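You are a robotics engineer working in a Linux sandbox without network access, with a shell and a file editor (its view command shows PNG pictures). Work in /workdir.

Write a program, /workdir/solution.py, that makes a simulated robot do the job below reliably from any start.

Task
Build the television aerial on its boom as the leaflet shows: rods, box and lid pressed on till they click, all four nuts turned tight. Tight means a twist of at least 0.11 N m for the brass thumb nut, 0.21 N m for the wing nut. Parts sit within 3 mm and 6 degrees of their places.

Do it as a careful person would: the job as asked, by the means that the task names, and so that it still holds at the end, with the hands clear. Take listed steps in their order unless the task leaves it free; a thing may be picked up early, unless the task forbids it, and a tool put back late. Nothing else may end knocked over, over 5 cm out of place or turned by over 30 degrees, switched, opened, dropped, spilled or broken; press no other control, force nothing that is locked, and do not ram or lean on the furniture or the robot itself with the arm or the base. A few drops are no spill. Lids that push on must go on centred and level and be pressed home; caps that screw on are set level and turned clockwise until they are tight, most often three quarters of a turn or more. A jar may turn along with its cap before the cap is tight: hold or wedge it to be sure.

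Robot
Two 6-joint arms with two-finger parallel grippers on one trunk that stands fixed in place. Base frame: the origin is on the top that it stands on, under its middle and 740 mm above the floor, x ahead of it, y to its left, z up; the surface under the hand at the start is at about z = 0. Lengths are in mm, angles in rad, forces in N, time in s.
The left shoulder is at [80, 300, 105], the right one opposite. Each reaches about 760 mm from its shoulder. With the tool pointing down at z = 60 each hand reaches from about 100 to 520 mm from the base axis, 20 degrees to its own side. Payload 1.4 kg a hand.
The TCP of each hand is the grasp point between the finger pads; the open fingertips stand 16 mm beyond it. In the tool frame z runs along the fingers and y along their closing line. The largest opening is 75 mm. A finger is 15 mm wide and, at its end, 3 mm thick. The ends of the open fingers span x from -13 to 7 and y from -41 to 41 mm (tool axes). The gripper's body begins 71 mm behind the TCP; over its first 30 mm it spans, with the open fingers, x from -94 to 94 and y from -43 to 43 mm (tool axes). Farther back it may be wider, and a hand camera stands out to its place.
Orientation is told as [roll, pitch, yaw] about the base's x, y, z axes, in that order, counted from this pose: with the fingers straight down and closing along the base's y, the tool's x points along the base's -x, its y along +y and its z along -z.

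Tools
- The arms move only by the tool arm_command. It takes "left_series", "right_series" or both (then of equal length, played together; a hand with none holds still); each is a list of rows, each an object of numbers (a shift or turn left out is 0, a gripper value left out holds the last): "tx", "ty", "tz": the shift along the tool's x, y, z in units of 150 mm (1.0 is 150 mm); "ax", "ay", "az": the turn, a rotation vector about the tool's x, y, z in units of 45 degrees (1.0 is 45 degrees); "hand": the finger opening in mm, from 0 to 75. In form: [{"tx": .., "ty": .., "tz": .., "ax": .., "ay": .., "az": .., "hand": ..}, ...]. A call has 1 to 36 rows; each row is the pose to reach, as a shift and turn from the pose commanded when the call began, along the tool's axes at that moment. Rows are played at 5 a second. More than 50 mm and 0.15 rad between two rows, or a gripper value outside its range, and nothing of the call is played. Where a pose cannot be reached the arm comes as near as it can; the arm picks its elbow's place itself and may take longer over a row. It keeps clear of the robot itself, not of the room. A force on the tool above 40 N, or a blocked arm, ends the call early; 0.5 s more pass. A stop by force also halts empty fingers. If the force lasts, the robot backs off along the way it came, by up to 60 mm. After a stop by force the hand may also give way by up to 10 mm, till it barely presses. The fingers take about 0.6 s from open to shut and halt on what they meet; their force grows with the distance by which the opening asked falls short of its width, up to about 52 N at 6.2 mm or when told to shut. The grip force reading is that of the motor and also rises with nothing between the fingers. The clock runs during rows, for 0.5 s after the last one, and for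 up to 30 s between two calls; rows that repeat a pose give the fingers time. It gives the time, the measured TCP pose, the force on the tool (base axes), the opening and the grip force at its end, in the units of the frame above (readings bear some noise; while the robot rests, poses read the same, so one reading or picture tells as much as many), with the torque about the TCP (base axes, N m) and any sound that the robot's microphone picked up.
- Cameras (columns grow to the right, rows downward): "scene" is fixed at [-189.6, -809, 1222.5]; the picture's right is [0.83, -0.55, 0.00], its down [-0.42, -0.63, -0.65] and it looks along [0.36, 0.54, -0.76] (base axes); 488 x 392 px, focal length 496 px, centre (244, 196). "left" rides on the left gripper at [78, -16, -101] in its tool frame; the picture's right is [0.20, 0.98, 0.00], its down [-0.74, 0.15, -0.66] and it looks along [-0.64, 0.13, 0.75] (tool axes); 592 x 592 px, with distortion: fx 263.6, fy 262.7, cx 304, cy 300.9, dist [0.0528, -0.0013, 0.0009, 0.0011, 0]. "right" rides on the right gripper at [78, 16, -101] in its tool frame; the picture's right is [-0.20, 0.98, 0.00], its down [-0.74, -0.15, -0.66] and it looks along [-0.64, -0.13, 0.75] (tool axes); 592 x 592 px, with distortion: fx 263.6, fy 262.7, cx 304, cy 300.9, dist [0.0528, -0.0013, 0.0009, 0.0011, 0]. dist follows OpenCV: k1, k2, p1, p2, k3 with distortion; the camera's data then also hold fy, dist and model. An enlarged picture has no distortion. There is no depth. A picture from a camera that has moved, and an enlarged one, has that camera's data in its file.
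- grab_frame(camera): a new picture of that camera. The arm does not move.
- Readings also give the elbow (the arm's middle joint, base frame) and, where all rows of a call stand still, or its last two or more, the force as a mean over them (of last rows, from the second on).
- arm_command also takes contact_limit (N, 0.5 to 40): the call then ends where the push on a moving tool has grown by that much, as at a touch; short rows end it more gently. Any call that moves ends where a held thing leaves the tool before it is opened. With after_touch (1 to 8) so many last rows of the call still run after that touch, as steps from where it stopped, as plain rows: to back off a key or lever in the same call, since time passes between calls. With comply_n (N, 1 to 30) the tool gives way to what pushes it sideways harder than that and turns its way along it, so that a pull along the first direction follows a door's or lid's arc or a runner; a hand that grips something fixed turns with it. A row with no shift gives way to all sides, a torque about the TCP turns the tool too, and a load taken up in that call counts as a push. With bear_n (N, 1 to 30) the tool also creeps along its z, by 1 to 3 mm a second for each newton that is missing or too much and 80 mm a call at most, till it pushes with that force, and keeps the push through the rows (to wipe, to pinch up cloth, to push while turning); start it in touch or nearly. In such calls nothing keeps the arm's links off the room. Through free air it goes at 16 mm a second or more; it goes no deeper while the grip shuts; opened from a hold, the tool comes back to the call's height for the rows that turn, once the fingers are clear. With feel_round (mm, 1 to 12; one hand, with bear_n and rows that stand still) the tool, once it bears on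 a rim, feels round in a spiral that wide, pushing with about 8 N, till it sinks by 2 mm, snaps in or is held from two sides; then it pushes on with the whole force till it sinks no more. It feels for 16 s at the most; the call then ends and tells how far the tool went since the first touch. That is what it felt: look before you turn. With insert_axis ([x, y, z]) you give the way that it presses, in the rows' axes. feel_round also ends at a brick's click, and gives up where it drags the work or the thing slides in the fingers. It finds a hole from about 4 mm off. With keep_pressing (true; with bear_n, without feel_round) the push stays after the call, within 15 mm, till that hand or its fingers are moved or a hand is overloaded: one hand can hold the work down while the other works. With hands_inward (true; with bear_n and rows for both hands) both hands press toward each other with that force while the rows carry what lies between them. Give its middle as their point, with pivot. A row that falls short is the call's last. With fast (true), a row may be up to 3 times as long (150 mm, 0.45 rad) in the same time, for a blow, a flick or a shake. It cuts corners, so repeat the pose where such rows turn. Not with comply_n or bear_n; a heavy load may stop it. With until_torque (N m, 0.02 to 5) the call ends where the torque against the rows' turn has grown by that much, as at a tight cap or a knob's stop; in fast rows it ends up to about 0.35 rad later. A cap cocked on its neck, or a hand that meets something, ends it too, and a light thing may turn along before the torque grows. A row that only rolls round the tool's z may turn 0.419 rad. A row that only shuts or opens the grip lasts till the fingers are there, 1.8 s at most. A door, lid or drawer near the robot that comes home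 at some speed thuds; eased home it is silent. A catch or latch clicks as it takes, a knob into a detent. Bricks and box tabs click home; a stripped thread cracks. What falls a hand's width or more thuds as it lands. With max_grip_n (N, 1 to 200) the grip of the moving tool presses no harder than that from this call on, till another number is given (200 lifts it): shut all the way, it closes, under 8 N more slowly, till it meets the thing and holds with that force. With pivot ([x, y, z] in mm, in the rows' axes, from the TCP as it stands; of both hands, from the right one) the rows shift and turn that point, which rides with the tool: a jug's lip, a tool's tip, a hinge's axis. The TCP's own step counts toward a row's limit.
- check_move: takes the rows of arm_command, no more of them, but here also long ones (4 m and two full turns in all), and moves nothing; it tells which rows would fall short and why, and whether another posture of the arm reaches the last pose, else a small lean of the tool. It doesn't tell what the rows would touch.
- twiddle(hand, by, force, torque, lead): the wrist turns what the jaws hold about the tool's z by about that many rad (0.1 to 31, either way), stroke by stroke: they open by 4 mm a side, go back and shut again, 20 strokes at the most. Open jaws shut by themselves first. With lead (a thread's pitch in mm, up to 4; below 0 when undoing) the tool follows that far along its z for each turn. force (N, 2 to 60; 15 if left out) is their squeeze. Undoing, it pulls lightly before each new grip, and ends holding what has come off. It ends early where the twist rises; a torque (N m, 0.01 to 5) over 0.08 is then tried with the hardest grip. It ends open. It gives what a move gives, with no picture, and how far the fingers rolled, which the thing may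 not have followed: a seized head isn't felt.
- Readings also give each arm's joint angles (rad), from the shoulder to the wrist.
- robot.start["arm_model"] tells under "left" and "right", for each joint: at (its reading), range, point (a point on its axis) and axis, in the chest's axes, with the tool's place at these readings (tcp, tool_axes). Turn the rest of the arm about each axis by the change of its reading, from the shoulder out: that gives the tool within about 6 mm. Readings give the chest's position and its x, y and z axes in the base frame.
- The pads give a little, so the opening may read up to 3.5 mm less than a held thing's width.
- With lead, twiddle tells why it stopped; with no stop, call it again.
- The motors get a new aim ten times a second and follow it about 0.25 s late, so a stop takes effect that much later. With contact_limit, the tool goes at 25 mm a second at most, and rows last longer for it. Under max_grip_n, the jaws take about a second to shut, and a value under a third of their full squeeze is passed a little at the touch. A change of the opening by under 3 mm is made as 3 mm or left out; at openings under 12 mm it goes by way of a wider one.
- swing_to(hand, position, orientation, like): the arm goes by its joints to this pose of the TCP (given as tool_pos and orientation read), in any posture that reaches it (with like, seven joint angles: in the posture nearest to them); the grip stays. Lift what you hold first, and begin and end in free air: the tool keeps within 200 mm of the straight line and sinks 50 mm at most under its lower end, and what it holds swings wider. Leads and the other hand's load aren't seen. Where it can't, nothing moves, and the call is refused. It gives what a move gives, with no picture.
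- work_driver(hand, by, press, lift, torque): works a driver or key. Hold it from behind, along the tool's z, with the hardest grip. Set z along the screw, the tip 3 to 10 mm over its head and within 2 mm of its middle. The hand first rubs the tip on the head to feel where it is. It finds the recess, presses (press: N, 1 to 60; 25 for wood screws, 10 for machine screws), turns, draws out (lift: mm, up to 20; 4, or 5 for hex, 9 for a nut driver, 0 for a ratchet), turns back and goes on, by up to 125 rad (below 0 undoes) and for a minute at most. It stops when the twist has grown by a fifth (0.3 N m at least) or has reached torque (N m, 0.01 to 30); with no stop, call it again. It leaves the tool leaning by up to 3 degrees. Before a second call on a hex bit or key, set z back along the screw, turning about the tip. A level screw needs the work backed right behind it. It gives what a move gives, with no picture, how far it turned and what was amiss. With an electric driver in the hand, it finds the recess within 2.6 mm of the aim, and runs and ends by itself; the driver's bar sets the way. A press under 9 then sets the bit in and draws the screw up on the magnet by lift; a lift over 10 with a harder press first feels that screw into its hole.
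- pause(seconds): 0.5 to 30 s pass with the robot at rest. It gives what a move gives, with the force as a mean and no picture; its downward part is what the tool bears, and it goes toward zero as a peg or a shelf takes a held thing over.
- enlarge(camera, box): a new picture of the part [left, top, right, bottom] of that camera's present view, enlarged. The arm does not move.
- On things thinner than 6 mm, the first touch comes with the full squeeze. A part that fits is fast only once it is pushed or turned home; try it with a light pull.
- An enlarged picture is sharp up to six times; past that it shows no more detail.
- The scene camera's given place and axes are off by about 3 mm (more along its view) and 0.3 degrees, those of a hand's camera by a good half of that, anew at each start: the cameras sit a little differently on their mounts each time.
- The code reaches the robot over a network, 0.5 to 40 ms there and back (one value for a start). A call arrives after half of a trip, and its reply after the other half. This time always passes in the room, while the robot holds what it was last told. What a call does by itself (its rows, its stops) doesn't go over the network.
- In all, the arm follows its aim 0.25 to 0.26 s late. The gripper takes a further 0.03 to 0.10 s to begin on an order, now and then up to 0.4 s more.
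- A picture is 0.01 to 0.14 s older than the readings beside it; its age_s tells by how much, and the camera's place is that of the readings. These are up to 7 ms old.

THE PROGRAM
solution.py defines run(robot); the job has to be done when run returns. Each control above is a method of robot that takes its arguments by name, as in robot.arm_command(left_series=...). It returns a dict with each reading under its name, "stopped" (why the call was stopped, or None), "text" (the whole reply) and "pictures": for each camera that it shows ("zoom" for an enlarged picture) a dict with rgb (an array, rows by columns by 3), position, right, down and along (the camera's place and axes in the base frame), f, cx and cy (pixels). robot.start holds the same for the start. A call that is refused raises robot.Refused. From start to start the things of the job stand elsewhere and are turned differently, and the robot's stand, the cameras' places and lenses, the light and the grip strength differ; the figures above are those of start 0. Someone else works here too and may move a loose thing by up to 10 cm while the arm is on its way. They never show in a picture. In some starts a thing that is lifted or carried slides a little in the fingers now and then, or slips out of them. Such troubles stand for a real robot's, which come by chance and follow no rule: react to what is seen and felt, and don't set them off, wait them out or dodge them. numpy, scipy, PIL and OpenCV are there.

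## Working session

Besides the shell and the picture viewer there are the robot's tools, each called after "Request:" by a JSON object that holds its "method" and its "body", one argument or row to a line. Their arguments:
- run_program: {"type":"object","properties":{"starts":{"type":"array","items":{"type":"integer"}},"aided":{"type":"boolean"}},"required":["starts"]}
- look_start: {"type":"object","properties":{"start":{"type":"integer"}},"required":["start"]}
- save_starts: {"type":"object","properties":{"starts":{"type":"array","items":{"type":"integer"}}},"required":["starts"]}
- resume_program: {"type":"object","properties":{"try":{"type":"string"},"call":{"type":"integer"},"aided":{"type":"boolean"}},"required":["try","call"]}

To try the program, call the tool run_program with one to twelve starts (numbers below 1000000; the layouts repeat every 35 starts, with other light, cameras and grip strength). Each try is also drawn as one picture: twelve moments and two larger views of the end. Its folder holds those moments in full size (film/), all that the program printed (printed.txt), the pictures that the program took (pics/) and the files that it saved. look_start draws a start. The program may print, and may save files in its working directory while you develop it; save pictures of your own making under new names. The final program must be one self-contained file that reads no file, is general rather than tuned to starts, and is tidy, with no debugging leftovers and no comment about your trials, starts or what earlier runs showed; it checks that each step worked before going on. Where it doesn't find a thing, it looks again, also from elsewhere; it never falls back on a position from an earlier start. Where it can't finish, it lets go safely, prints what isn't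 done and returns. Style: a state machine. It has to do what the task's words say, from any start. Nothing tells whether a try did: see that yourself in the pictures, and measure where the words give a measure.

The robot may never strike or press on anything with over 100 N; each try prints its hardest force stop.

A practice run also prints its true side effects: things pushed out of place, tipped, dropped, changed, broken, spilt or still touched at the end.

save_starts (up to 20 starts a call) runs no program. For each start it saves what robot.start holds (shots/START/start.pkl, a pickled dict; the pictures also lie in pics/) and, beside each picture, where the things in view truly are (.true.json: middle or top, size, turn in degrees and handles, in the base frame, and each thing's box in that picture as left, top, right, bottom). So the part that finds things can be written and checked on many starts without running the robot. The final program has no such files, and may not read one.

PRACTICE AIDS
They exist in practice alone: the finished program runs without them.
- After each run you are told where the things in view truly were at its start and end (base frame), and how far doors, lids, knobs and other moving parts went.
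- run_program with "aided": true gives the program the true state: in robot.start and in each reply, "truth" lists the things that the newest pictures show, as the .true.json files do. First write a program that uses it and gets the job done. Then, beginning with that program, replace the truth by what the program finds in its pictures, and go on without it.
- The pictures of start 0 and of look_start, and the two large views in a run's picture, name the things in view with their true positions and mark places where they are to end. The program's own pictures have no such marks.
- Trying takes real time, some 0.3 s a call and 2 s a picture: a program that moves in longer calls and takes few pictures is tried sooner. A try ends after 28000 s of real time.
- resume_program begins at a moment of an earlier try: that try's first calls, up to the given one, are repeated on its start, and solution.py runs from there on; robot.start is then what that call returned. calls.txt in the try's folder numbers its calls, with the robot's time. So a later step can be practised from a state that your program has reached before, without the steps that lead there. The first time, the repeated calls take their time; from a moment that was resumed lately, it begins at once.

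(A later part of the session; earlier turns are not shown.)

```bash
cd /workdir && cat src/h_cell.py src/j_hands.py
```

```text
# ---------------------------------------------------------------------------
# The work place: both arms, what is known of the room, and where to look from
# ---------------------------------------------------------------------------

SIGHT_LINE = unit([-0.2, 0.0, 1.0])          # tool axes: the middle of what the hand leaves free of its picture


class Cell:
    """One arm works at a time, while the other is parked."""

    def __init__(self, robot):
        self.robot = robot
        self.arms = [Arm(robot, "left"), Arm(robot, "right")]
        self.boom = self.leaflet = self.active = None
        self.parts, self.surveyed = [], False
        self._maps = {}

    def loose(self):
        return [part for part in self.parts if not part.held and not part.mounted]

    def obstacles(self, arm, without=None):
        things = [(part.kind.shape, part.pose) for part in self.parts if part is not without and not part.held]
        key = (arm.side, self.surveyed, self.boom.tobytes(), b"".join(T.tobytes() for _, T in things))
        if key not in self._maps:
            if len(self._maps) > 5:
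                del self._maps[next(iter(self._maps))]
            solids = [points for shape, T in things for points in solids_of(shape, T)]
            if not self.surveyed:
                solids += [carry(self.boom, slab(*WORK_AREA, 42)), carry(self.boom, slab((-30, 30), (170, 300), 88))]
            self._maps[key] = Obstacles(arm, solids + furniture(self.boom, self.leaflet))
        return self._maps[key]

    def park_both(self):
        """From the start, before anything is known: up first, then out to the side."""
        for arm in self.arms:
            arm.anchor()
            arm.follow(joint_path(arm, [arm.q, np.r_[arm.q[0], PARKED[1:]], PARKED], 36), free=True)

    def park(self):
        if self.active:
            self.travel(self.active, PARKED)
            self.active = None

    def travel(self, arm, goal, load=None, hand=None):
        """Take an arm through free air to a posture, with the points that it carries or with a new opening."""
        if self.active is not arm:
            self.park()
            self.active = arm
        if not arm.aim_known:
            arm.anchor()
        for _ in range(3):
            stopped = arm.follow(self.obstacles(arm).way_to(goal, max(arm.opening, hand or 0), load), free=True, hand=hand)
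            if stopped:
                raise Trouble(f"the {arm.side} arm was stopped on its way: {stopped}")
            if arm.aim_known:
                return
            arm.anchor()

    def viewpoints(self, arm, target, distance, rolls=(-1.6, -0.8, 0, 0.8, 1.6), leans=np.arange(-0.4, 1.0, 0.13),
                   side_leans=(-0.6, -0.3, 0, 0.3, 0.6)):
        """Postures from which the camera sees the target, each with the slant of its line of sight."""
        heading = math.atan2(*(target - arm.base)[1::-1])
        R = np.array([tool_axes(heading, *angles) for angles in itertools.product(leans, rolls, side_leans)])
        rays = R @ SIGHT_LINE
        T = np.tile(np.eye(4), (len(R), 1, 1))
        T[:, :3, :3], T[:, :3, 3] = R, target - distance * rays - R @ arm.mount[:3, 3]
        q, margin = arm.solve(T)
        q, T, rays = q[margin > 0.05], T[margin > 0.05], rays[margin > 0.05]
        around = self.obstacles(arm)
        open_line = around.tight.above(target - np.arange(90, distance, 15)[:, None, None] * rays).min(0) > 0
        good = open_line & (around.far_clearance(q, T, 75) > 20)
        return q[good], np.arccos(-rays[good, 2])

    def face(self, target, distances, arms=None, unlike=()):
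        """Bring a camera to look at the target, from another side than the given camera places."""
        best = None
        for arm, distance in itertools.product(arms or self.arms, distances):
            q, slant = self.viewpoints(arm, target, distance)
            if len(q):
                cost = slant + 0.08 * np.abs(q - arm.q).sum(1) + 0.15 * (arm is not self.active) + distance / 500
                rays = arm.pose_at(q)[:, :3, :3] @ SIGHT_LINE
                for place in unlike:
                    cost += np.maximum(0, 0.6 - np.linalg.norm(rays - unit(target - place), axis=1)) * 3
                if best is None or cost.min() < best[0]:
                    best = cost.min(), arm, q[np.argmin(cost)]
        if best is None:
            raise Trouble("no camera can be brought to look there")
        self.travel(*best[1:], hand=75)
        return best[1]

    def calibrate(self):
        """Look at the boom from postures that differ as much as they can, until the errors are known."""
        calibration = Calibration(self.arms, self.boom)
        for y in (240, -240, 160):
            arm = self.face(carry(self.boom, (0, y, 25)), (320, 370))
            if calibration.slide_along(arm, arm.look()):
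                break
        for arm in self.arms:
            choices = np.vstack([self.viewpoints(arm, carry(self.boom, (0, y, 25)), distance, (-1.7, -0.8, 0, 0.8, 1.7),
                                                 np.arange(-0.3, 0.7, 0.15), (-0.4, 0, 0.4))[0]
                                 for y in (-230, -80, 80, 230) for distance in (215, 260)])
            choices = choices[np.linspace(0, len(choices) - 1, 150).astype(int)]
            found, mounted = 0, False
            for _ in range(20):
                gains = []
                for q in choices:
                    A, noise = calibration.slopes(arm, q)
                    seen = np.linalg.inv(trust(0.3, (0.05, 0.4, 0.05)))
                    gains.append(np.linalg.slogdet(np.eye(6) + A @ calibration.covariance @ A.T @ np.linalg.inv(noise + seen))[1])
                goal, choices = choices[np.argmax(gains)], np.delete(choices, np.argmax(gains), 0)
                try:
                    self.travel(arm, goal)
                except Trouble:
                    continue
                mounted = mounted or mount_camera(arm)
                found += calibration.sight(arm, arm.look())
                self.boom = calibration.boom
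                if found >= 8:
                    break
            else:
                raise Trouble(f"the {arm.side} camera does not find the boom")
        return calibration

    def tiles(self):
        """Middles of the squares in which the table is searched."""
        (near, far), (right, left) = WORK_AREA
        tiles = []
        for k, y in enumerate(np.linspace(left - 100, right + 100, 6)):
            for x in np.linspace(near + 110, far - 110, 4)[::(-1) ** k]:
                middle = carry(self.boom, (x, y, 0))
                behind, beside, _ = carry(inv(self.leaflet), middle)
                if behind < 0 or abs(beside) > 160:
                    tiles.append(middle)
        return tiles

    def survey(self, places):
        for middle in places:
            try:
                arm = self.face(middle, (300, 360, 430))
            except Trouble:
                continue
            self.notice(arm, arm.look(middle + slab((-125, 125), (-135, 135), 0), 1.0))
        self.surveyed = True

    def blockers(self, arm, without=None):
        """What may hide a thing from this arm's camera."""
        things = [(part.kind.shape, part.pose) for part in self.parts if part is not without and part.kind is not UNKNOWN
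                  and (part.held or part.mounted)]
        return [(gripper(round(arm.opening)), arm.pose), (BOOM, self.boom), (STEP, self.boom)] + things

    def hidden_pixels(self, arm, view):
        """The pixels that show the robot or the leaflet."""
        lumps = [np.r_[circle((0, 0, 0), Z, 52), circle((-20, 0, 110), Z, 52)],
                 np.r_[circle((-20, 0, 110), Z, 35), circle((-150, 0, 400), Z, 45)]]
        for each in self.arms:
            x, y, _ = each.base
            places = np.r_[[each.base], each.chain(each.q)[1][1:4]]
            lumps += [slab((x - 42, x + 42), (y - 105, y + 105), 3)]
            lumps += [np.vstack([circle(a + (b - a) * t, axis, 48, 8) for axis in (X, Y, Z)])
                      for a, b in zip(places, places[1:]) for t in np.linspace(0, 1, 7)]
        lumps = [points for points in lumps if carry(inv(view.pose), points)[:, 2].min() > 20]
        lumps += solids_of(gripper(round(arm.opening)), arm.pose)
        lumps += solids_of(LEAFLET, self.leaflet) + [carry(self.leaflet, slab((0, 190), (-215, 215), 0))]
        return cv2.dilate(view.cover(lumps), disc(view.f[0] / 55))

    def floor(self, place):
        """The height of what a part lies on at this place: the table or the dipole's step."""
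        return 6.0 if STEP.distance(carry(inv(self.boom), [(*place[:2], 3)]))[0] < 2 else 0.0

    def notice(self, arm, view, without=None):
        """Bring what is known of the loose parts up to date with a view."""
        hidden = self.hidden_pixels(arm, view)
        room = cv2.distanceTransform(np.pad(1 - hidden, 1), cv2.DIST_L2, 3)[1:-1, 1:-1]
        blockers = self.blockers(arm)

        def detail_at(point, clear_mm):
            C = carry(inv(view.pose), point)
            u, v = np.clip(np.rint(view.pixels(C)), 0, view.size - 1).astype(int)
            detail = view.f[0] / max(C[2], 1)
            return detail if C[2] > 40 and detail > 0.85 and room[v, u] > clear_mm * detail else 0.0

        for part in [part for part in self.loose() if part is not without]:
            detail = detail_at(part.core, 14)
            if detail and part.kind is UNKNOWN:
                self.parts.remove(part)
            elif detail > 0.5 * part.detail:
                found = fit_lying(part.kind, part.pose, view, blockers, self.floor(part.core), 3.5)
                if found.score < 0.55 and found.seen > 50 or part.score < 0.6 and detail > part.detail:
                    self.parts.remove(part)
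                elif found.seen > 50 and detail > 0.8 * part.detail:
                    part.pose, part.detail = found.pose, detail
        fixed = solids_of(BOOM, self.boom) + [s for p in self.parts if p.held or p.mounted for s in solids_of(p.kind.shape, p.pose)]
        (near, far), (right, left) = WORK_AREA
        fixed, wooden = (cv2.dilate(view.cover(solids), disc(view.f[0] / 100)) for solids in (fixed, solids_of(STEP, self.boom)))
        for spot in find_spots(view, hidden | fixed, wooden):
            x, y, _ = carry(inv(self.boom), spot.place)
            known = view.cover([s for part in self.parts for s in solids_of(part.kind.shape, part.pose)])
            detail = detail_at(spot.place, 12)
            if (not detail or not (near - 40 < x < far - 20 and right < y < left) or spot.thickness > 70
                    or cv2.dilate(known, disc(4 * detail))[spot.middle[1], spot.middle[0]]):
                continue
            kinds = [kind for kind in KINDS if kind.colour == spot.colour]
            best = (recognise(view, spot, kinds, blockers, self.floor(spot.place)) or [Part(UNKNOWN, np.eye(4))])[0]
            if best.score > 0.5:
                self.admit(best, detail)
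            elif not self.floor(spot.place) and spot.thickness > 11:
                self.admit(Part(UNKNOWN, shift(*spot.place[:2], 0)), detail)

    def admit(self, part, detail):
        """Add a part that has been found, in place of older entries that cannot be true as well."""
        part.detail = detail
        if part.kind is not UNKNOWN:
            for other in self.loose():
                if part.kind.shape.distance(carry(inv(part.pose), other.core)[None])[0] < 5:
                    self.parts.remove(other)
        self.parts.append(part)


# ---------------------------------------------------------------------------
# Taking parts up, setting them down and bringing them to their seats
# ---------------------------------------------------------------------------

GRIP = 30.0                                  # N


class Load:
    """A part in a hand.  G is the tool's pose in the part's frame."""

    def __init__(self, cell, part, hold):
        self.cell, self.part, self.kind, self.arm, self.grasp = cell, part, part.kind, hold.arm, hold.grasp
        self.opening, self.G = hold.opening, inv(part.pose) @ hold.arm.pose
        self.origin = hold.arm.pose

    @property
    def points(self):
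        return carry(inv(self.G), self.kind.skin)

    def hand(self):
        return gripper(round(self.grasp.width)), self.arm.pose

    def moved(self, stopped):
        self.part.pose = self.arm.pose @ inv(self.G)
        if stopped:
            raise Trouble(f"a move with the {self.kind.name} was stopped: {stopped}")

    def move(self, T, **options):
        self.moved(self.arm.glide(T, **options))

    def carry_to(self, T):
        q, margin = self.arm.solve(T)
        if margin < 0:
            raise Trouble("a pose is out of reach")
        self.cell.travel(self.arm, q, self.points)
        self.part.pose = self.arm.pose @ inv(self.G)

    def squared(self):
        """G, with the gripped faces flat on the pads and midway between them."""
        own = min((inv(twin @ self.grasp.pose) @ self.G for twin in self.kind.twins), key=lambda M: norm(rotvec(M[:3, :3])))
        pinch = (0, 0, TIP - 4)
        M = pose(pinch) @ turn(unit(cross(Y, own[1, :3])), angle_between(Y, own[1, :3])) @ pose(np.negative(pinch))
        return self.G @ M @ shift(0, -(own @ M)[1, 3], 0)

    def examine(self, view, starts, slide_mm, turn_deg):
        """Find how the part sits in the hand.  Returns whether it shows there."""
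        axes = self.arm.pose[:3, :3]
        doubt = np.linalg.inv(trust((slide_mm, 0.6, slide_mm), (2, turn_deg, 2), axes))
        fits = []
        for G in starts:
            expected = self.arm.pose @ inv(G)
            about = lever(expected[:3, 3] - carry(self.arm.pose, (0, 0, TIP - 4)))
            fits.append(seek(self.kind.shape, expected, view, about @ doubt @ about.T, [self.hand()], 300))
        found = max(fits, key=lambda f: f.score)
        if found.score > 0.5:
            self.part.pose, self.G = found.pose, inv(found.pose) @ self.arm.pose
        return found.score > 0.5

    def close_up(self):
        """Points round what the camera needs to see of the part."""
        points = self.points[np.linalg.norm(self.points - (0, 0, TIP), axis=1) < 55]
        return carry(self.arm.pose, points)


class Hands(Cell):
    def approach(self, part, hold):
        """Bring the open hand near a part and look.  Returns whether the part still lies as it did."""
        arm, before = hold.arm, part.pose
        self.travel(arm, arm.solve(hold.tool @ shift(0, 0, -HOVER))[0], hand=hold.opening)
        view = arm.look()
        self.notice(arm, view, without=part)
        found = refind(part, view, self.blockers(arm), self.floor(part.core))
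        if found.score < 0.55:
            self.parts.remove(part)
            self.notice(arm, view)
            return False
        hold.follow(part, found.pose)
        distance, angle = apart(before, part.pose)
        return distance < 8 and angle < 0.2 and arm.solve(hold.tool)[1] > -0.01

    def pick(self, part, hold):
        arm = hold.arm
        stopped = arm.glide(hold.tool @ shift(0, 0, -14), step_mm=20)
        near = carry(part.pose, part.kind.skin)
        view = arm.look(near[np.linalg.norm(near - hold.tool[:3, 3], axis=1) < 60], 1.35)
        about = lever(part.pose[:3, 3] - hold.tool[:3, 3])
        found = seek(part.kind.shape, part.pose, view, about @ np.linalg.inv(trust(2, (0.6, 0.6, 2))) @ about.T, self.blockers(arm))
        if found.score > 0.6:
            hold.follow(part, found.pose)
        stopped = stopped or arm.glide(hold.tool, step_mm=5)
        arm.settle(hold.tool)
        if stopped or apart(arm.pose, hold.tool)[0] > 4:
            raise Trouble(f"the fingers met something at the {part.kind.name}")
        arm.grip(0, max_grip_n=GRIP)
        load = Load(self, part, hold)
        if not hold.grasp.width - 5 < arm.opening < hold.grasp.width + 4:
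            raise Trouble(f"the fingers did not shut on the {part.kind.name}")
        part.held = True
        load.move(shift(0, 0, 30) @ arm.pose, step_mm=12)
        if not load.examine(arm.look(load.close_up(), 1.3), [load.squared(), load.G], 2.0, 5.0):
            raise Trouble(f"the {part.kind.name} does not show in the hand")
        return load

    def set_down(self, load, P):
        arm, part, T = load.arm, load.part, P @ load.G
        load.carry_to(shift(0, 0, 30) @ T)
        self.lower(load, T, 1.0)
        self.let_go(load, T @ shift(0, 0, -HOVER))
        part.pose = part.kind.settled(P)

    def lower(self, load, T, beyond):
        arm = load.arm
        near = shift(0, 0, 5) @ T
        way = np.r_[line_between(arm.pose, near, 15), line_between(near, shift(0, 0, -beyond) @ T, 3)]
        stopped = arm.follow(arm.solve(way)[0])
        load.part.pose = arm.pose @ inv(load.G)
        if stopped:
            raise Trouble(f"setting down the {load.kind.name} was stopped: {stopped}")

    def let_go(self, load, clear):
        arm = load.arm
        arm.grip(load.opening)
        load.part.held = False
        arm.glide(clear, step_mm=15)


def refind(part, view, blockers, floor):
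    """Fit a part that has been seen before, and may lie a little off from there."""
    starts = [part.pose] + [part.kind.dropped(T, view, floor) for T in slide(part.kind.shape, [part.pose], view, 8, blockers)]
    return max((fit_lying(part.kind, T, view, blockers, floor, 3.0, 300) for T in starts), key=lambda found: found.score)
```

```bash
cd /workdir && cat src/i_grasp.py src/k_mount.py
```

```text
# ---------------------------------------------------------------------------
# Grasps, and chains of them that bring a part from where it lies to its seat
# ---------------------------------------------------------------------------

SLACK = 7.0                                  # between each open finger and the part
HOVER = 55.0                                 # how far behind a grasp the hand stops to look


@dataclass(eq=False)
class Grasp:
    pose: np.ndarray        # the tool, in the part's frame
    width: float
    cost: float             # 0 for a sure grasp
    mounts: bool = False    # whether the part can be put in its seat with it


def closing_axes(axis, angle):
    """Tool axes that close along this axis, pointing down (or along y) and then turned about it."""
    way = rot(axis * angle * DEG) @ (Y if axis[2] else -Z)
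    return np.array([cross(axis, way), axis, way]).T


def pinches(axis, width, spot, beyond, angles, cost=0.0, mounts=False):
    """Grasps whose fingertips reach so far beyond a spot, from these directions (degrees)."""
    return [Grasp(pose(spot, closing_axes(axis, angle)) @ shift(0, 0, beyond - TIP), width,
                  cost + mounts * abs(angle) / 60, mounts) for angle in angles]


def scoops(rest, axis, width, spot, tilts, cost=0.0):
    """Grasps of a spot that lies so low that the fingertips have to go right down to the table."""
    grasps, tips = [], fingers(width).points
    for sign, tilt in itertools.product((1, -1), tilts):
        R = closing_axes((sign * rest[:3, :3] @ axis).round(2), tilt)
        heights = tips @ R[2]
        foot = np.average(tips @ R.T, 0, np.exp(heights.min() - heights))
        grasps.append(Grasp(inv(rest) @ pose((*(carry(rest, spot) - foot)[:2], 0.3 - heights.min()), R), width, cost))
    return grasps


def span(kind, G, margin=0.5):
    """How far to either side of the tool the part reaches, where the fingers pass."""
    x, y, z = carry(inv(G), kind.fine_skin).T
    between = y[(z < TIP + margin) & (x < 5.7 + margin) & (x > 0.9 * (z - TIP) - 5.1 - margin)]
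    return np.abs(between).max(initial=0)


def rod_grasps(half):
    around = np.arange(0, 360, 15)
    grasps = pinches(Y, 16, (0, 0, 8), 4, (-30, -20, -10, 0, 10, 20, 30), mounts=True)
    grasps += pinches(Y, 16, (0, 0, 8), 4, (-45, 45), 0.3)
    grasps += pinches(X, 24, (0, 0, 5), -5, [s * a for s in (1, -1) for a in (38, 43, 48, 53, 128, 135, 142)], 0.2)
    for s in (1, -1):
        grasps += pinches(X * s, 24, (0, 0, 15.5), 3, around[4:9], 0.4) + pinches(X * s, 24, (0, 0, -5.5), 3, around[16:21], 0.4)
        for axis, x in itertools.product((Y, Z), (26, half - 16)):
            grasps += pinches(axis, 6, (s * x, 0, 5), 4, [a for a in around if abs(math.cos(a * DEG)) > 0.65], 0.5 + x / 100)
    return grasps


def grasp_table():
    upright, tilted, around = (-30, -20, -10, 0, 10, 20, 30), (-48, -40, 40, 48), np.arange(0, 360, 15)
    table = {
        ROD: rod_grasps(64), REFLECTOR: rod_grasps(115),
        BLOCK: pinches(X, 18, (0, 0, 7), 4, upright, mounts=True) + pinches(X, 18, (0, 0, 7), 3, (150, 180, 210), 0.3)
        + [g for y in (26, -26) for axis, width in ((X, 20), (Z, 22))
           for g in pinches(axis, width, (0, y, 11), 5, (*around, -50, 50), 0.5)]
        + pinches(Y, 72, (0, 0, 11), 4, around, 2),
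        STRAP: pinches(X, 18, (0, 0, 14), 6, upright, mounts=True) + pinches(X, 18, (0, 0, 14), 5, tilted, 0.2)
        + pinches(X, 18, (0, 0, 12), 2, (150, 180, 210), 0.3) + pinches(Y, 72, (0, 0, 2), 4, around, 2),
        WING_NUT: pinches(X, 30, (0, 0, 17.5), 3.5, (0,), mounts=True) + pinches(X, 30, (0, 0, 17.5), 4, around, 0.3)
        + scoops(WING_NUT.rests[1], X, 30, (0, 0, 17.5), (-47, -44, -30, -15, 0, 15, 30, 36, 38), 0.3),
        BASE: pinches(Y, 35.6, (0, 0, 6), 3.3, (-10, 0, 10), mounts=True) + pinches(Y, 43, (0, 0, 1), 5, around, 0.5)
        + pinches(X, 47.8, (0, 0, 17), 3, around, 1) + pinches(X, 23.6, (0, 0, -7), 3, around, 1),
        DIPOLE: [g for s in (1, -1) for g in pinches(Y * s, 13.8, (0, 0, 22), 5, upright, mounts=True)
                 + pinches(Y * s, 13.8, (0, 0, 22), 5, tilted, 0.3) + pinches(X * s, 23.6, (0, 0, 23), 5, around, 0.5)
                 + pinches(X * s, 23.6, (0, 0, 4), 3, around, 0.8)],
        BOARD: pinches(Y, 14.4, (0, 0, 7), 3.8, (-20, -10, 0, 10, 20), mounts=True)
        + pinches(Y, 14.4, (0, 0, 8), 2, (-48, -40, -30, 30, 40, 48), 0.4) + pinches(X, 12, (0, 0, 8), 2, upright + tilted, 0.4)
        + pinches(X, 58, (0, 0, 1), 4, around, 1) + pinches(Y, 22, (0, 0, 1), 4, around, 1),
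        THUMB_NUT: pinches(X, 14, (0, 0, 17), 6.5, (0,), mounts=True) + pinches(X, 14, (0, 0, 9), 3, (*around, -40, 40), 0.3),
        LID: pinches(Y, 43, (0, 0, 30), 2.5, (0,), mounts=True) + pinches(Y, 43, (0, 0, 20), 5, around, 0.3)
        + pinches(Z, 35, (0, 0, 17.5), -8, around, 0.5)}
    return {kind: [g for g in grasps if 0 < span(kind, g.pose) < g.width / 2 + 0.6] for kind, grasps in table.items()}


GRASPS = grasp_table()


def opening_for(width):
    return min(75, round(width + 2 * SLACK))


def awkwardness(margin):
    """The cost of a posture with this margin to the joints' ends."""
    return np.where(margin > 0.004, np.clip(1 - margin / 0.15, 0, 1) ** 2, np.inf)


def access_cost(around, T, opening, rise=30.0, back=HOVER):
    """How awkward it is to bring the open hand to these poses, along itself or from above."""
    poses = np.array([T, T @ shift(0, 0, -15), T @ shift(0, 0, -back), shift(0, 0, rise) @ T])
    q, margin = around.arm.solve(poses)
    cost = awkwardness(margin.min(0))
    able = np.isfinite(cost)
    tips = around.tight.clearance(hand_points(opening)[0], poses[:, able]).min(0)
    bulk = around.bulk_clearance(q[:, able], poses[:, able], opening).min(0)
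    cost[able] += np.where((tips > 0) & (bulk > 3), np.clip(1 - bulk / 14, 0, 1) ** 2, np.inf)
    return cost


def setting_down(kind, rest, G, width, lenient=False):
    """The pose in which a part that is held so can be let go to settle at a rest, and its tilt from there.

    The part is tilted about the closing line if the hand would meet the table otherwise; leniently, also raised a little."""
    tips, body = hand_points(opening_for(width))
    rock = (kind.rock if rest is kind.rests[0] else 0.001) + 3.1 * DEG * lenient
    for drop, tilt in itertools.product((0, 1.5, 3.5) if lenient else (0,), sorted(np.arange(-30, 31, 3) * DEG, key=abs)):
        if abs(tilt) <= rock:
            P = turn((rest @ G)[:3, 1], tilt) @ rest
            P[2, 3] += drop - carry(P, kind.shape.points)[:, 2].min()
            if carry(P @ G, tips)[:, 2].min() > 0 and carry(P @ G, body)[:, 2].min() > 5:
                return P, abs(tilt) + 0.1 * drop
    return None, 0.0


@functools.lru_cache(None)
def hands_at_rests(kind):
    """For each rest: the grasps that clear the table, as their numbers, tool poses and the tilts that they need."""
    table = []
    for rest in kind.rests:
        rows = []
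        for (i, grasp), twin in itertools.product(enumerate(GRASPS[kind]), kind.twins[::1 + len(kind.twins) // 8]):
            P, tilt = setting_down(kind, rest, twin @ grasp.pose, grasp.width)
            if P is not None:
                rows.append((i, P @ twin @ grasp.pose, tilt))
        table.append([np.array(column) for column in zip(*rows)])
    return table


@dataclass
class Hold:
    """One way to put a hand round a part."""
    arm: Arm
    grasp: Grasp
    tool: np.ndarray
    opening: int
    cost: float

    def follow(self, part, P):
        """The part has been found at a new pose: move the hold with it, but not into the table."""
        part.pose, self.tool = P, P @ inv(part.pose) @ self.tool
        floor = np.clip(carry(P, part.kind.shape.points)[:, 2].min(), -4, 3)
        self.tool[2, 3] += max(0.0, floor + 0.3 - carry(self.tool, hand_points(self.opening)[0])[:, 2].min())


class Planner:
    """Finds the cheapest chain of grasps from where a part lies to its seat, setting it down between them.

    A table of costs has a column for each arm and grasp.  The costs at the places for setting down
    are first guessed from the arms' reach, and worked out in full where a chain makes use of them."""
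    REGRASP = 1.2
    SKEWS = [(yaw, side) for yaw in (0, 15, -15, 30, -30, 42, -42) for side in (0, 10, -10)]

    def __init__(self, cell, part, seat):
        self.cell, self.part, self.kind, self.seat = cell, part, part.kind, seat
        self.grasps = GRASPS[part.kind]
        self.around = [cell.obstacles(arm, part) for arm in cell.arms]
        self.own = np.tile([grasp.cost for grasp in self.grasps], 2)
        self.last = self.row(self.holds(seat.pose(cell.boom), [grasp.mounts for grasp in self.grasps], self.SKEWS[:1], seat.entry + 8, 20))
        self.places, self.checked = [], set()
        self.put = self.take = np.zeros((0, len(self.own)))

    def row(self, holds):
        return np.array([holds[column].cost if column in holds else np.inf for column in range(len(self.own))])

    def best_holds(self, numbers, tools, widths, costs, *room):
        """Of these tool poses, the best for each arm and grasp."""
        holds, openings = {}, np.array([opening_for(width) for width in widths])
        for (k, around), opening in itertools.product(enumerate(self.around), np.unique(openings).tolist()):
            chosen = np.flatnonzero(openings == opening)
            for j, cost in zip(chosen, access_cost(around, tools[chosen], opening, *room) + costs[chosen]):
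                column = k * len(self.grasps) + numbers[j]
                if cost < (holds[column].cost if column in holds else np.inf):
                    holds[column] = Hold(around.arm, self.grasps[numbers[j]], tools[j], opening, cost)
        return holds

    def holds(self, P, allowed, skews, *room):
        """The holds of the part at a pose.  A hand that comes askew squares the part as it shuts."""
        options = []
        for i, twin in itertools.product(np.flatnonzero(allowed), self.kind.twins):
            grasp = self.grasps[i]
            T = P @ twin @ grasp.pose
            pinch, level_way = carry(T, (0, 0, TIP - 4)), unit(cross(T[:3, 1], Z))
            for yaw, side in skews if T[2, 2] < -0.5 else ():
                tool = pose(pinch, rot(Z * yaw * DEG) @ rot(level_way * side * DEG)) @ pose(-pinch) @ T
                options.append((i, tool, abs(yaw) / 25 + abs(side) / 12))
        if not options:
            return {}
        numbers, tools, costs = (np.array(column) for column in zip(*options))
        able = np.max([around.arm.solve(tools)[1] for around in self.around], axis=0) > 0
        able &= (tools[:, 2, :3] @ hand_points(20)[1].T).min(1) + tools[:, 2, 3] > 0
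        widths = np.array([max(self.grasps[i].width, 2 * span(self.kind, inv(P) @ T) if cost and ok else 0)
                           for i, T, cost, ok in zip(numbers, tools, costs, able)])
        able &= (widths < 58) | (costs == 0)
        widths = np.where(costs > 0, 4 * np.ceil(widths / 4), widths)
        return self.best_holds(numbers[able], tools[able], widths[able], costs[able], *room)

    def free_spots(self):
        """Roomy spots of the table, within easy reach."""
        heights = self.around[0].tight
        room = cv2.distanceTransform((heights.cells[::5, ::5] == 0).astype(np.uint8), cv2.DIST_L2, 3) * 5
        xy = np.stack(np.mgrid[:room.shape[0], :room.shape[1]], -1) * 5 + heights.CORNER
        reach = np.min([np.abs(np.linalg.norm(xy - arm.base[:2], axis=2) - 290) for arm in self.cell.arms], axis=0)
        (near, _), (right, left) = WORK_AREA
        x, y = np.moveaxis(xy - self.cell.boom[:2, 3], -1, 0)
        room = np.minimum(room, np.maximum(np.abs(x) - np.where(np.abs(y - 130) < 80, 130, 80), np.abs(y) - 300))
        merit = np.minimum(room, 80) * (reach < 125) * (x > near + 50) * (y > right + 50) * (y < left - 50) - reach / 8
        spots = []
        while len(spots) < 12 and merit.max() > 20:
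            spots.append(xy.reshape(-1, 2)[np.argmax(merit)])
            merit[np.linalg.norm(xy - spots[-1], axis=2) < 75] = 0
        return spots

    def add_places(self):
        """Add poses for setting the part down, with hopeful costs."""
        frames = [shift(*spot, 0) @ turn(Z, yaw * DEG) for spot in self.free_spots() for yaw in range(0, 360, 30)]
        for number, (rest, columns) in enumerate(zip(self.kind.rests, hands_at_rests(self.kind))):
            steady = norm(self.kind.settled(rest)[2] - rest[2]) < 0.01
            fits = [F for F in frames if self.around[0].loose.clearance(self.kind.skin, F @ rest) > -0.5]
            if not (columns and fits and steady):
                continue
            numbers, tools, tilts = columns
            T = np.array(fits)[:, None] @ tools
            put, take = np.full((2, len(fits), len(self.own)), np.inf)
            for k, around in enumerate(self.around):
                costs = awkwardness(around.arm.solve(T @ shift(0, 0, -HOVER / 2))[1])
                for j, column in enumerate(k * len(self.grasps) + numbers):
                    put[:, column] = np.minimum(put[:, column], costs[:, j] + 2 * tilts[j])
                    take[:, column] = np.minimum(take[:, column], costs[:, j] + (np.inf if tilts[j] else 0))
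            ends = np.array([self.part.core, self.seat.pose(self.cell.boom)[:3, 3]])
            self.places += [(F, number, np.linalg.norm(ends - F[:3, 3], axis=1).sum() / 1500) for F in fits]
            self.put, self.take = np.r_[self.put, put], np.r_[self.take, take]

    def check(self, index):
        """Work out the costs at one place in full."""
        frame, number, _ = self.places[index]
        numbers, tools, tilts = hands_at_rests(self.kind)[number]
        widths = np.array([self.grasps[i].width for i in numbers])
        self.put[index] = self.row(self.best_holds(numbers, frame @ tools, widths, 2 * tilts))
        self.take[index] = np.where(np.isfinite(self.take[index]), self.put[index], np.inf)
        self.checked.add(index)

    def values(self):
        """The cost of the rest of the chain: from each hold, and from each place."""
        held, fixed = self.last, self.REGRASP + np.array([place[2] for place in self.places])
        for _ in range(4):
            lying = fixed + (self.take + self.own + held).min(1)
            held = np.minimum(self.last, (self.put + lying[:, None]).min(0, initial=np.inf))
        return held, lying

    def chain(self, first):
        """The cheapest chain that begins with these costs: its cost, its first column, and its places."""
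        while True:
            held, lying = self.values()
            column = start = np.argmin(first + held)
            cost, places = first[start] + held[start], []
            while np.isfinite(cost) and held[column] < self.last[column] and len(places) < 5:
                places.append(np.argmin(self.put[:, column] + lying))
                column = np.argmin(self.take[places[-1]] + self.own + held)
            if self.checked.issuperset(places):
                return cost, start, places
            for index in set(places) - self.checked:
                self.check(index)

    def first_hold(self):
        """The hold to begin with, or None if there is no chain."""
        best = (math.inf, None)
        for skews, enough in ((self.SKEWS[:1], self.REGRASP), (self.SKEWS[:1], 4.4), (self.SKEWS, math.inf)):
            if enough > self.REGRASP and not self.places:
                self.add_places()
            holds = self.holds(self.part.pose, np.ones(len(self.grasps)), skews)
            cost, column, _ = self.chain(self.row(holds) + self.own)
            if cost < best[0]:
                best = cost, holds[column]
            if best[0] < enough:
                break
        return best[1]

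    def destination(self, arm, G, width, opening):
        """Where best to set down the part, which is held so: the part's pose there, or None."""
        if not self.places:
            self.add_places()
        around = self.around[self.cell.arms.index(arm)]
        frames, numbers = np.array([place[0] for place in self.places]), np.array([place[1] for place in self.places])
        costs, poses = np.full(len(frames), np.inf), frames.copy()
        for (number, rest), twin in itertools.product(enumerate(self.kind.rests), self.kind.twins):
            P, tilt = setting_down(self.kind, rest, twin @ G, width, True)
            if P is not None:
                chosen = np.flatnonzero(numbers == number)
                cost = access_cost(around, frames[chosen] @ P @ twin @ G, opening) + 2 * tilt
                better = chosen[cost < costs[chosen]]
                poses[better], costs[chosen] = frames[better] @ P @ twin, np.minimum(costs[chosen], cost)
        while True:
            total = costs + self.values()[1]
            best = np.argmin(total)
            if best in self.checked or total[best] == np.inf:
                return poses[best] if total[best] < np.inf else None
            self.check(best)


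FIRST_ROLL = -1.75                           # rad: the wrist's roll when it begins to turn a nut


class Fitter:
    """Brings a held part to its seat, guided by pictures that show both the part and what it goes on."""
    TRIES = [(0, 0), (0, 0), (0.9, 0), (-0.9, 0), (0, 0.8), (0, -0.8), (1.8, 0), (-1.8, 0),
             (1, 1), (-1, -1), (1, -1), (-1, 1), (2.7, 0), (-2.7, 0)]       # mm, along the tool's x and y

    def __init__(self, cell, load, seat):
        self.cell, self.load, self.arm, self.seat, self.boom = cell, load, load.arm, seat, cell.boom
        under = [part for part in cell.parts if part.mounted and part.kind is BASE]
        on_base = under and abs(seat.place[1] - BOX_HOLE) < 40
        self.guide, self.guide_place = (BASE.shape, shift(0, BOX_HOLE, BOOM_TOP)) if on_base else (BOOM, np.eye(4))
        twins = load.kind.twins
        if seat.fixing == "screws":
            twins = [turn(Z, yaw * DEG) for yaw in range(0, 360, 5)]
        tools = np.array([seat.pose(cell.boom) @ twin @ load.G for twin in twins])
        costs = access_cost(cell.obstacles(self.arm), tools, load.opening, seat.entry + 8, 20)
        if seat.fixing == "screws":
            costs += 5 * np.abs(self.arm.roll(self.arm.solve(tools)[0]) - FIRST_ROLL)
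        self.cost, self.twin = costs.min(), twins[np.argmin(costs)]

    def tool_at(self, height, yaw=0.0):
        """The tool's pose with the part so high above its seat."""
        return self.seat.pose(self.boom) @ shift(0, 0, height) @ turn(Z, yaw) @ self.twin @ self.load.G

    def offset(self):
        """The nudge of the part's key point from its place, along the boom's axes."""
        key = shift(*self.seat.key)
        return gap(key, inv(self.seat.pose(self.boom)) @ self.arm.pose @ inv(self.load.G) @ inv(self.twin) @ key)

    @property
    def height(self):
        return self.offset()[2]

    def slopes(self):
        """How the offset changes with each joint."""
        key = carry(self.load.part.pose @ inv(self.twin), self.seat.key)
        return np.kron(np.eye(2), self.boom[:3, :3].T) @ lever(key - self.arm.pose[:3, 3]) @ self.arm.jacobian(self.arm.q)

    def blockers(self, without):
        move = self.boom @ inv(self.cell.boom)
        things = [(part.kind.shape, move @ part.pose) for part in self.cell.parts if part.mounted]
        things += [(self.load.kind.shape, self.load.part.pose), (BOOM, self.boom), self.load.hand()]
        return [thing for thing in things if thing[0] is not without]

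    def find_guide(self, shape, place, view, shift_mm, turn_deg):
        expected = self.boom @ place
        about = lever(expected[:3, 3] - self.seat.pose(self.boom)[:3, 3])
        found = seek(shape, expected, view, about @ np.linalg.inv(trust(shift_mm, turn_deg)) @ about.T, self.blockers(shape))
        if found.score > 0.45:
            self.boom = found.pose @ inv(place)
        return found.score > 0.45

    def look_wide(self):
        view = self.arm.look()
        if not self.load.examine(view, [self.load.G], 1.5, 2.5):
            raise Trouble(f"the {self.load.kind.name} does not show in the hand")
        if not self.find_guide(BOOM, np.eye(4), view, 2.0, 0.6):
            raise Trouble("the boom does not show under the hand")

    def look_close(self):
        seat = carry(self.seat.pose(self.boom), np.clip(self.load.kind.skin, (-42, -42, -15), (42, 42, 0)))
        view = self.arm.look(np.r_[self.load.close_up(), seat], 1.1)
        self.load.examine(view, [self.load.G], 0.6, 1.0)
        self.find_guide(self.guide, self.guide_place, view, (1.0, 1.0, 0.6), 0.15)

    def steer(self, across, height):
        """Move the key point by the fewest joints: the wrist's for the side, the shoulder's for the height."""
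        off, J = self.offset(), self.slopes()
        miss = np.r_[np.subtract(across, off[:2]), height - off[2], -off[5]]
        miss[2:] *= np.abs(miss[2:]) > (1.2, 0.015 if self.seat.fixing != "screws" else np.inf)
        joints = [3, 4] + [1] * bool(miss[2]) + [5] * bool(miss[3])
        rows = [0, 1] + [2] * bool(miss[2]) + [5] * bool(miss[3])
        steps = np.zeros(6)
        steps[joints] = np.linalg.solve(J[np.ix_(rows, joints)], miss[np.minimum(rows, 3)])
        stopped = self.arm.inch(steps)
        self.load.moved(stopped)
        return np.abs(steps).max() > JUMP / 2

    def dip(self, height):
        """Lower or raise the part by the shoulder alone, which keeps it on its line."""
        goal = self.arm.q + np.eye(6)[1] * (height - self.height) / self.slopes()[2, 1]
        self.load.moved(self.arm.follow(np.linspace(self.arm.q, goal, 3)[1:]))

    def enter(self):
        """Get the part onto its studs or into its hole."""
        entry = self.seat.entry
        self.load.carry_to(self.tool_at(entry + 14))
        self.look_wide()
        self.load.move(self.tool_at(entry + 3), step_mm=4, step_rad=0.03)
        for bias in self.TRIES:
            across = (self.boom[:3, :3].T @ self.arm.pose[:3, :2] @ bias)[:2]
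            for _ in range(5):
                self.look_close()
                if norm(self.offset()[:2] - across) < 0.45 or not self.steer(across, entry + 2.5):
                    break
            self.dip(entry - 5)
            self.look_close()
            if self.height < entry - 2.2:
                return
            self.dip(entry + 3)
        raise Trouble(f"the {self.load.kind.name} does not go on")

    def lower(self, height):
        """Slide the part down toward this height, till it is stopped."""
        self.load.move(self.tool_at(height), step_mm=3)
        self.look_close()

    def press(self):
        """Press harder and harder until the part clicks.  Returns whether it has."""
        arm = self.arm
        for force in (6, 10, 15, 20, 25, 30, 34):
            q = arm.solve(self.tool_at(self.height - 1))[0]
            stopped = arm.follow([q, q], push=-force * Z)
            if stopped or "click" in arm.reply["text"]:
                break
        clicked = "click" in arm.reply["text"]
        q = arm.q
        arm.follow([q, q], push=np.outer((force / 2, 2), -Z))
        self.load.moved(None)
        return clicked
```

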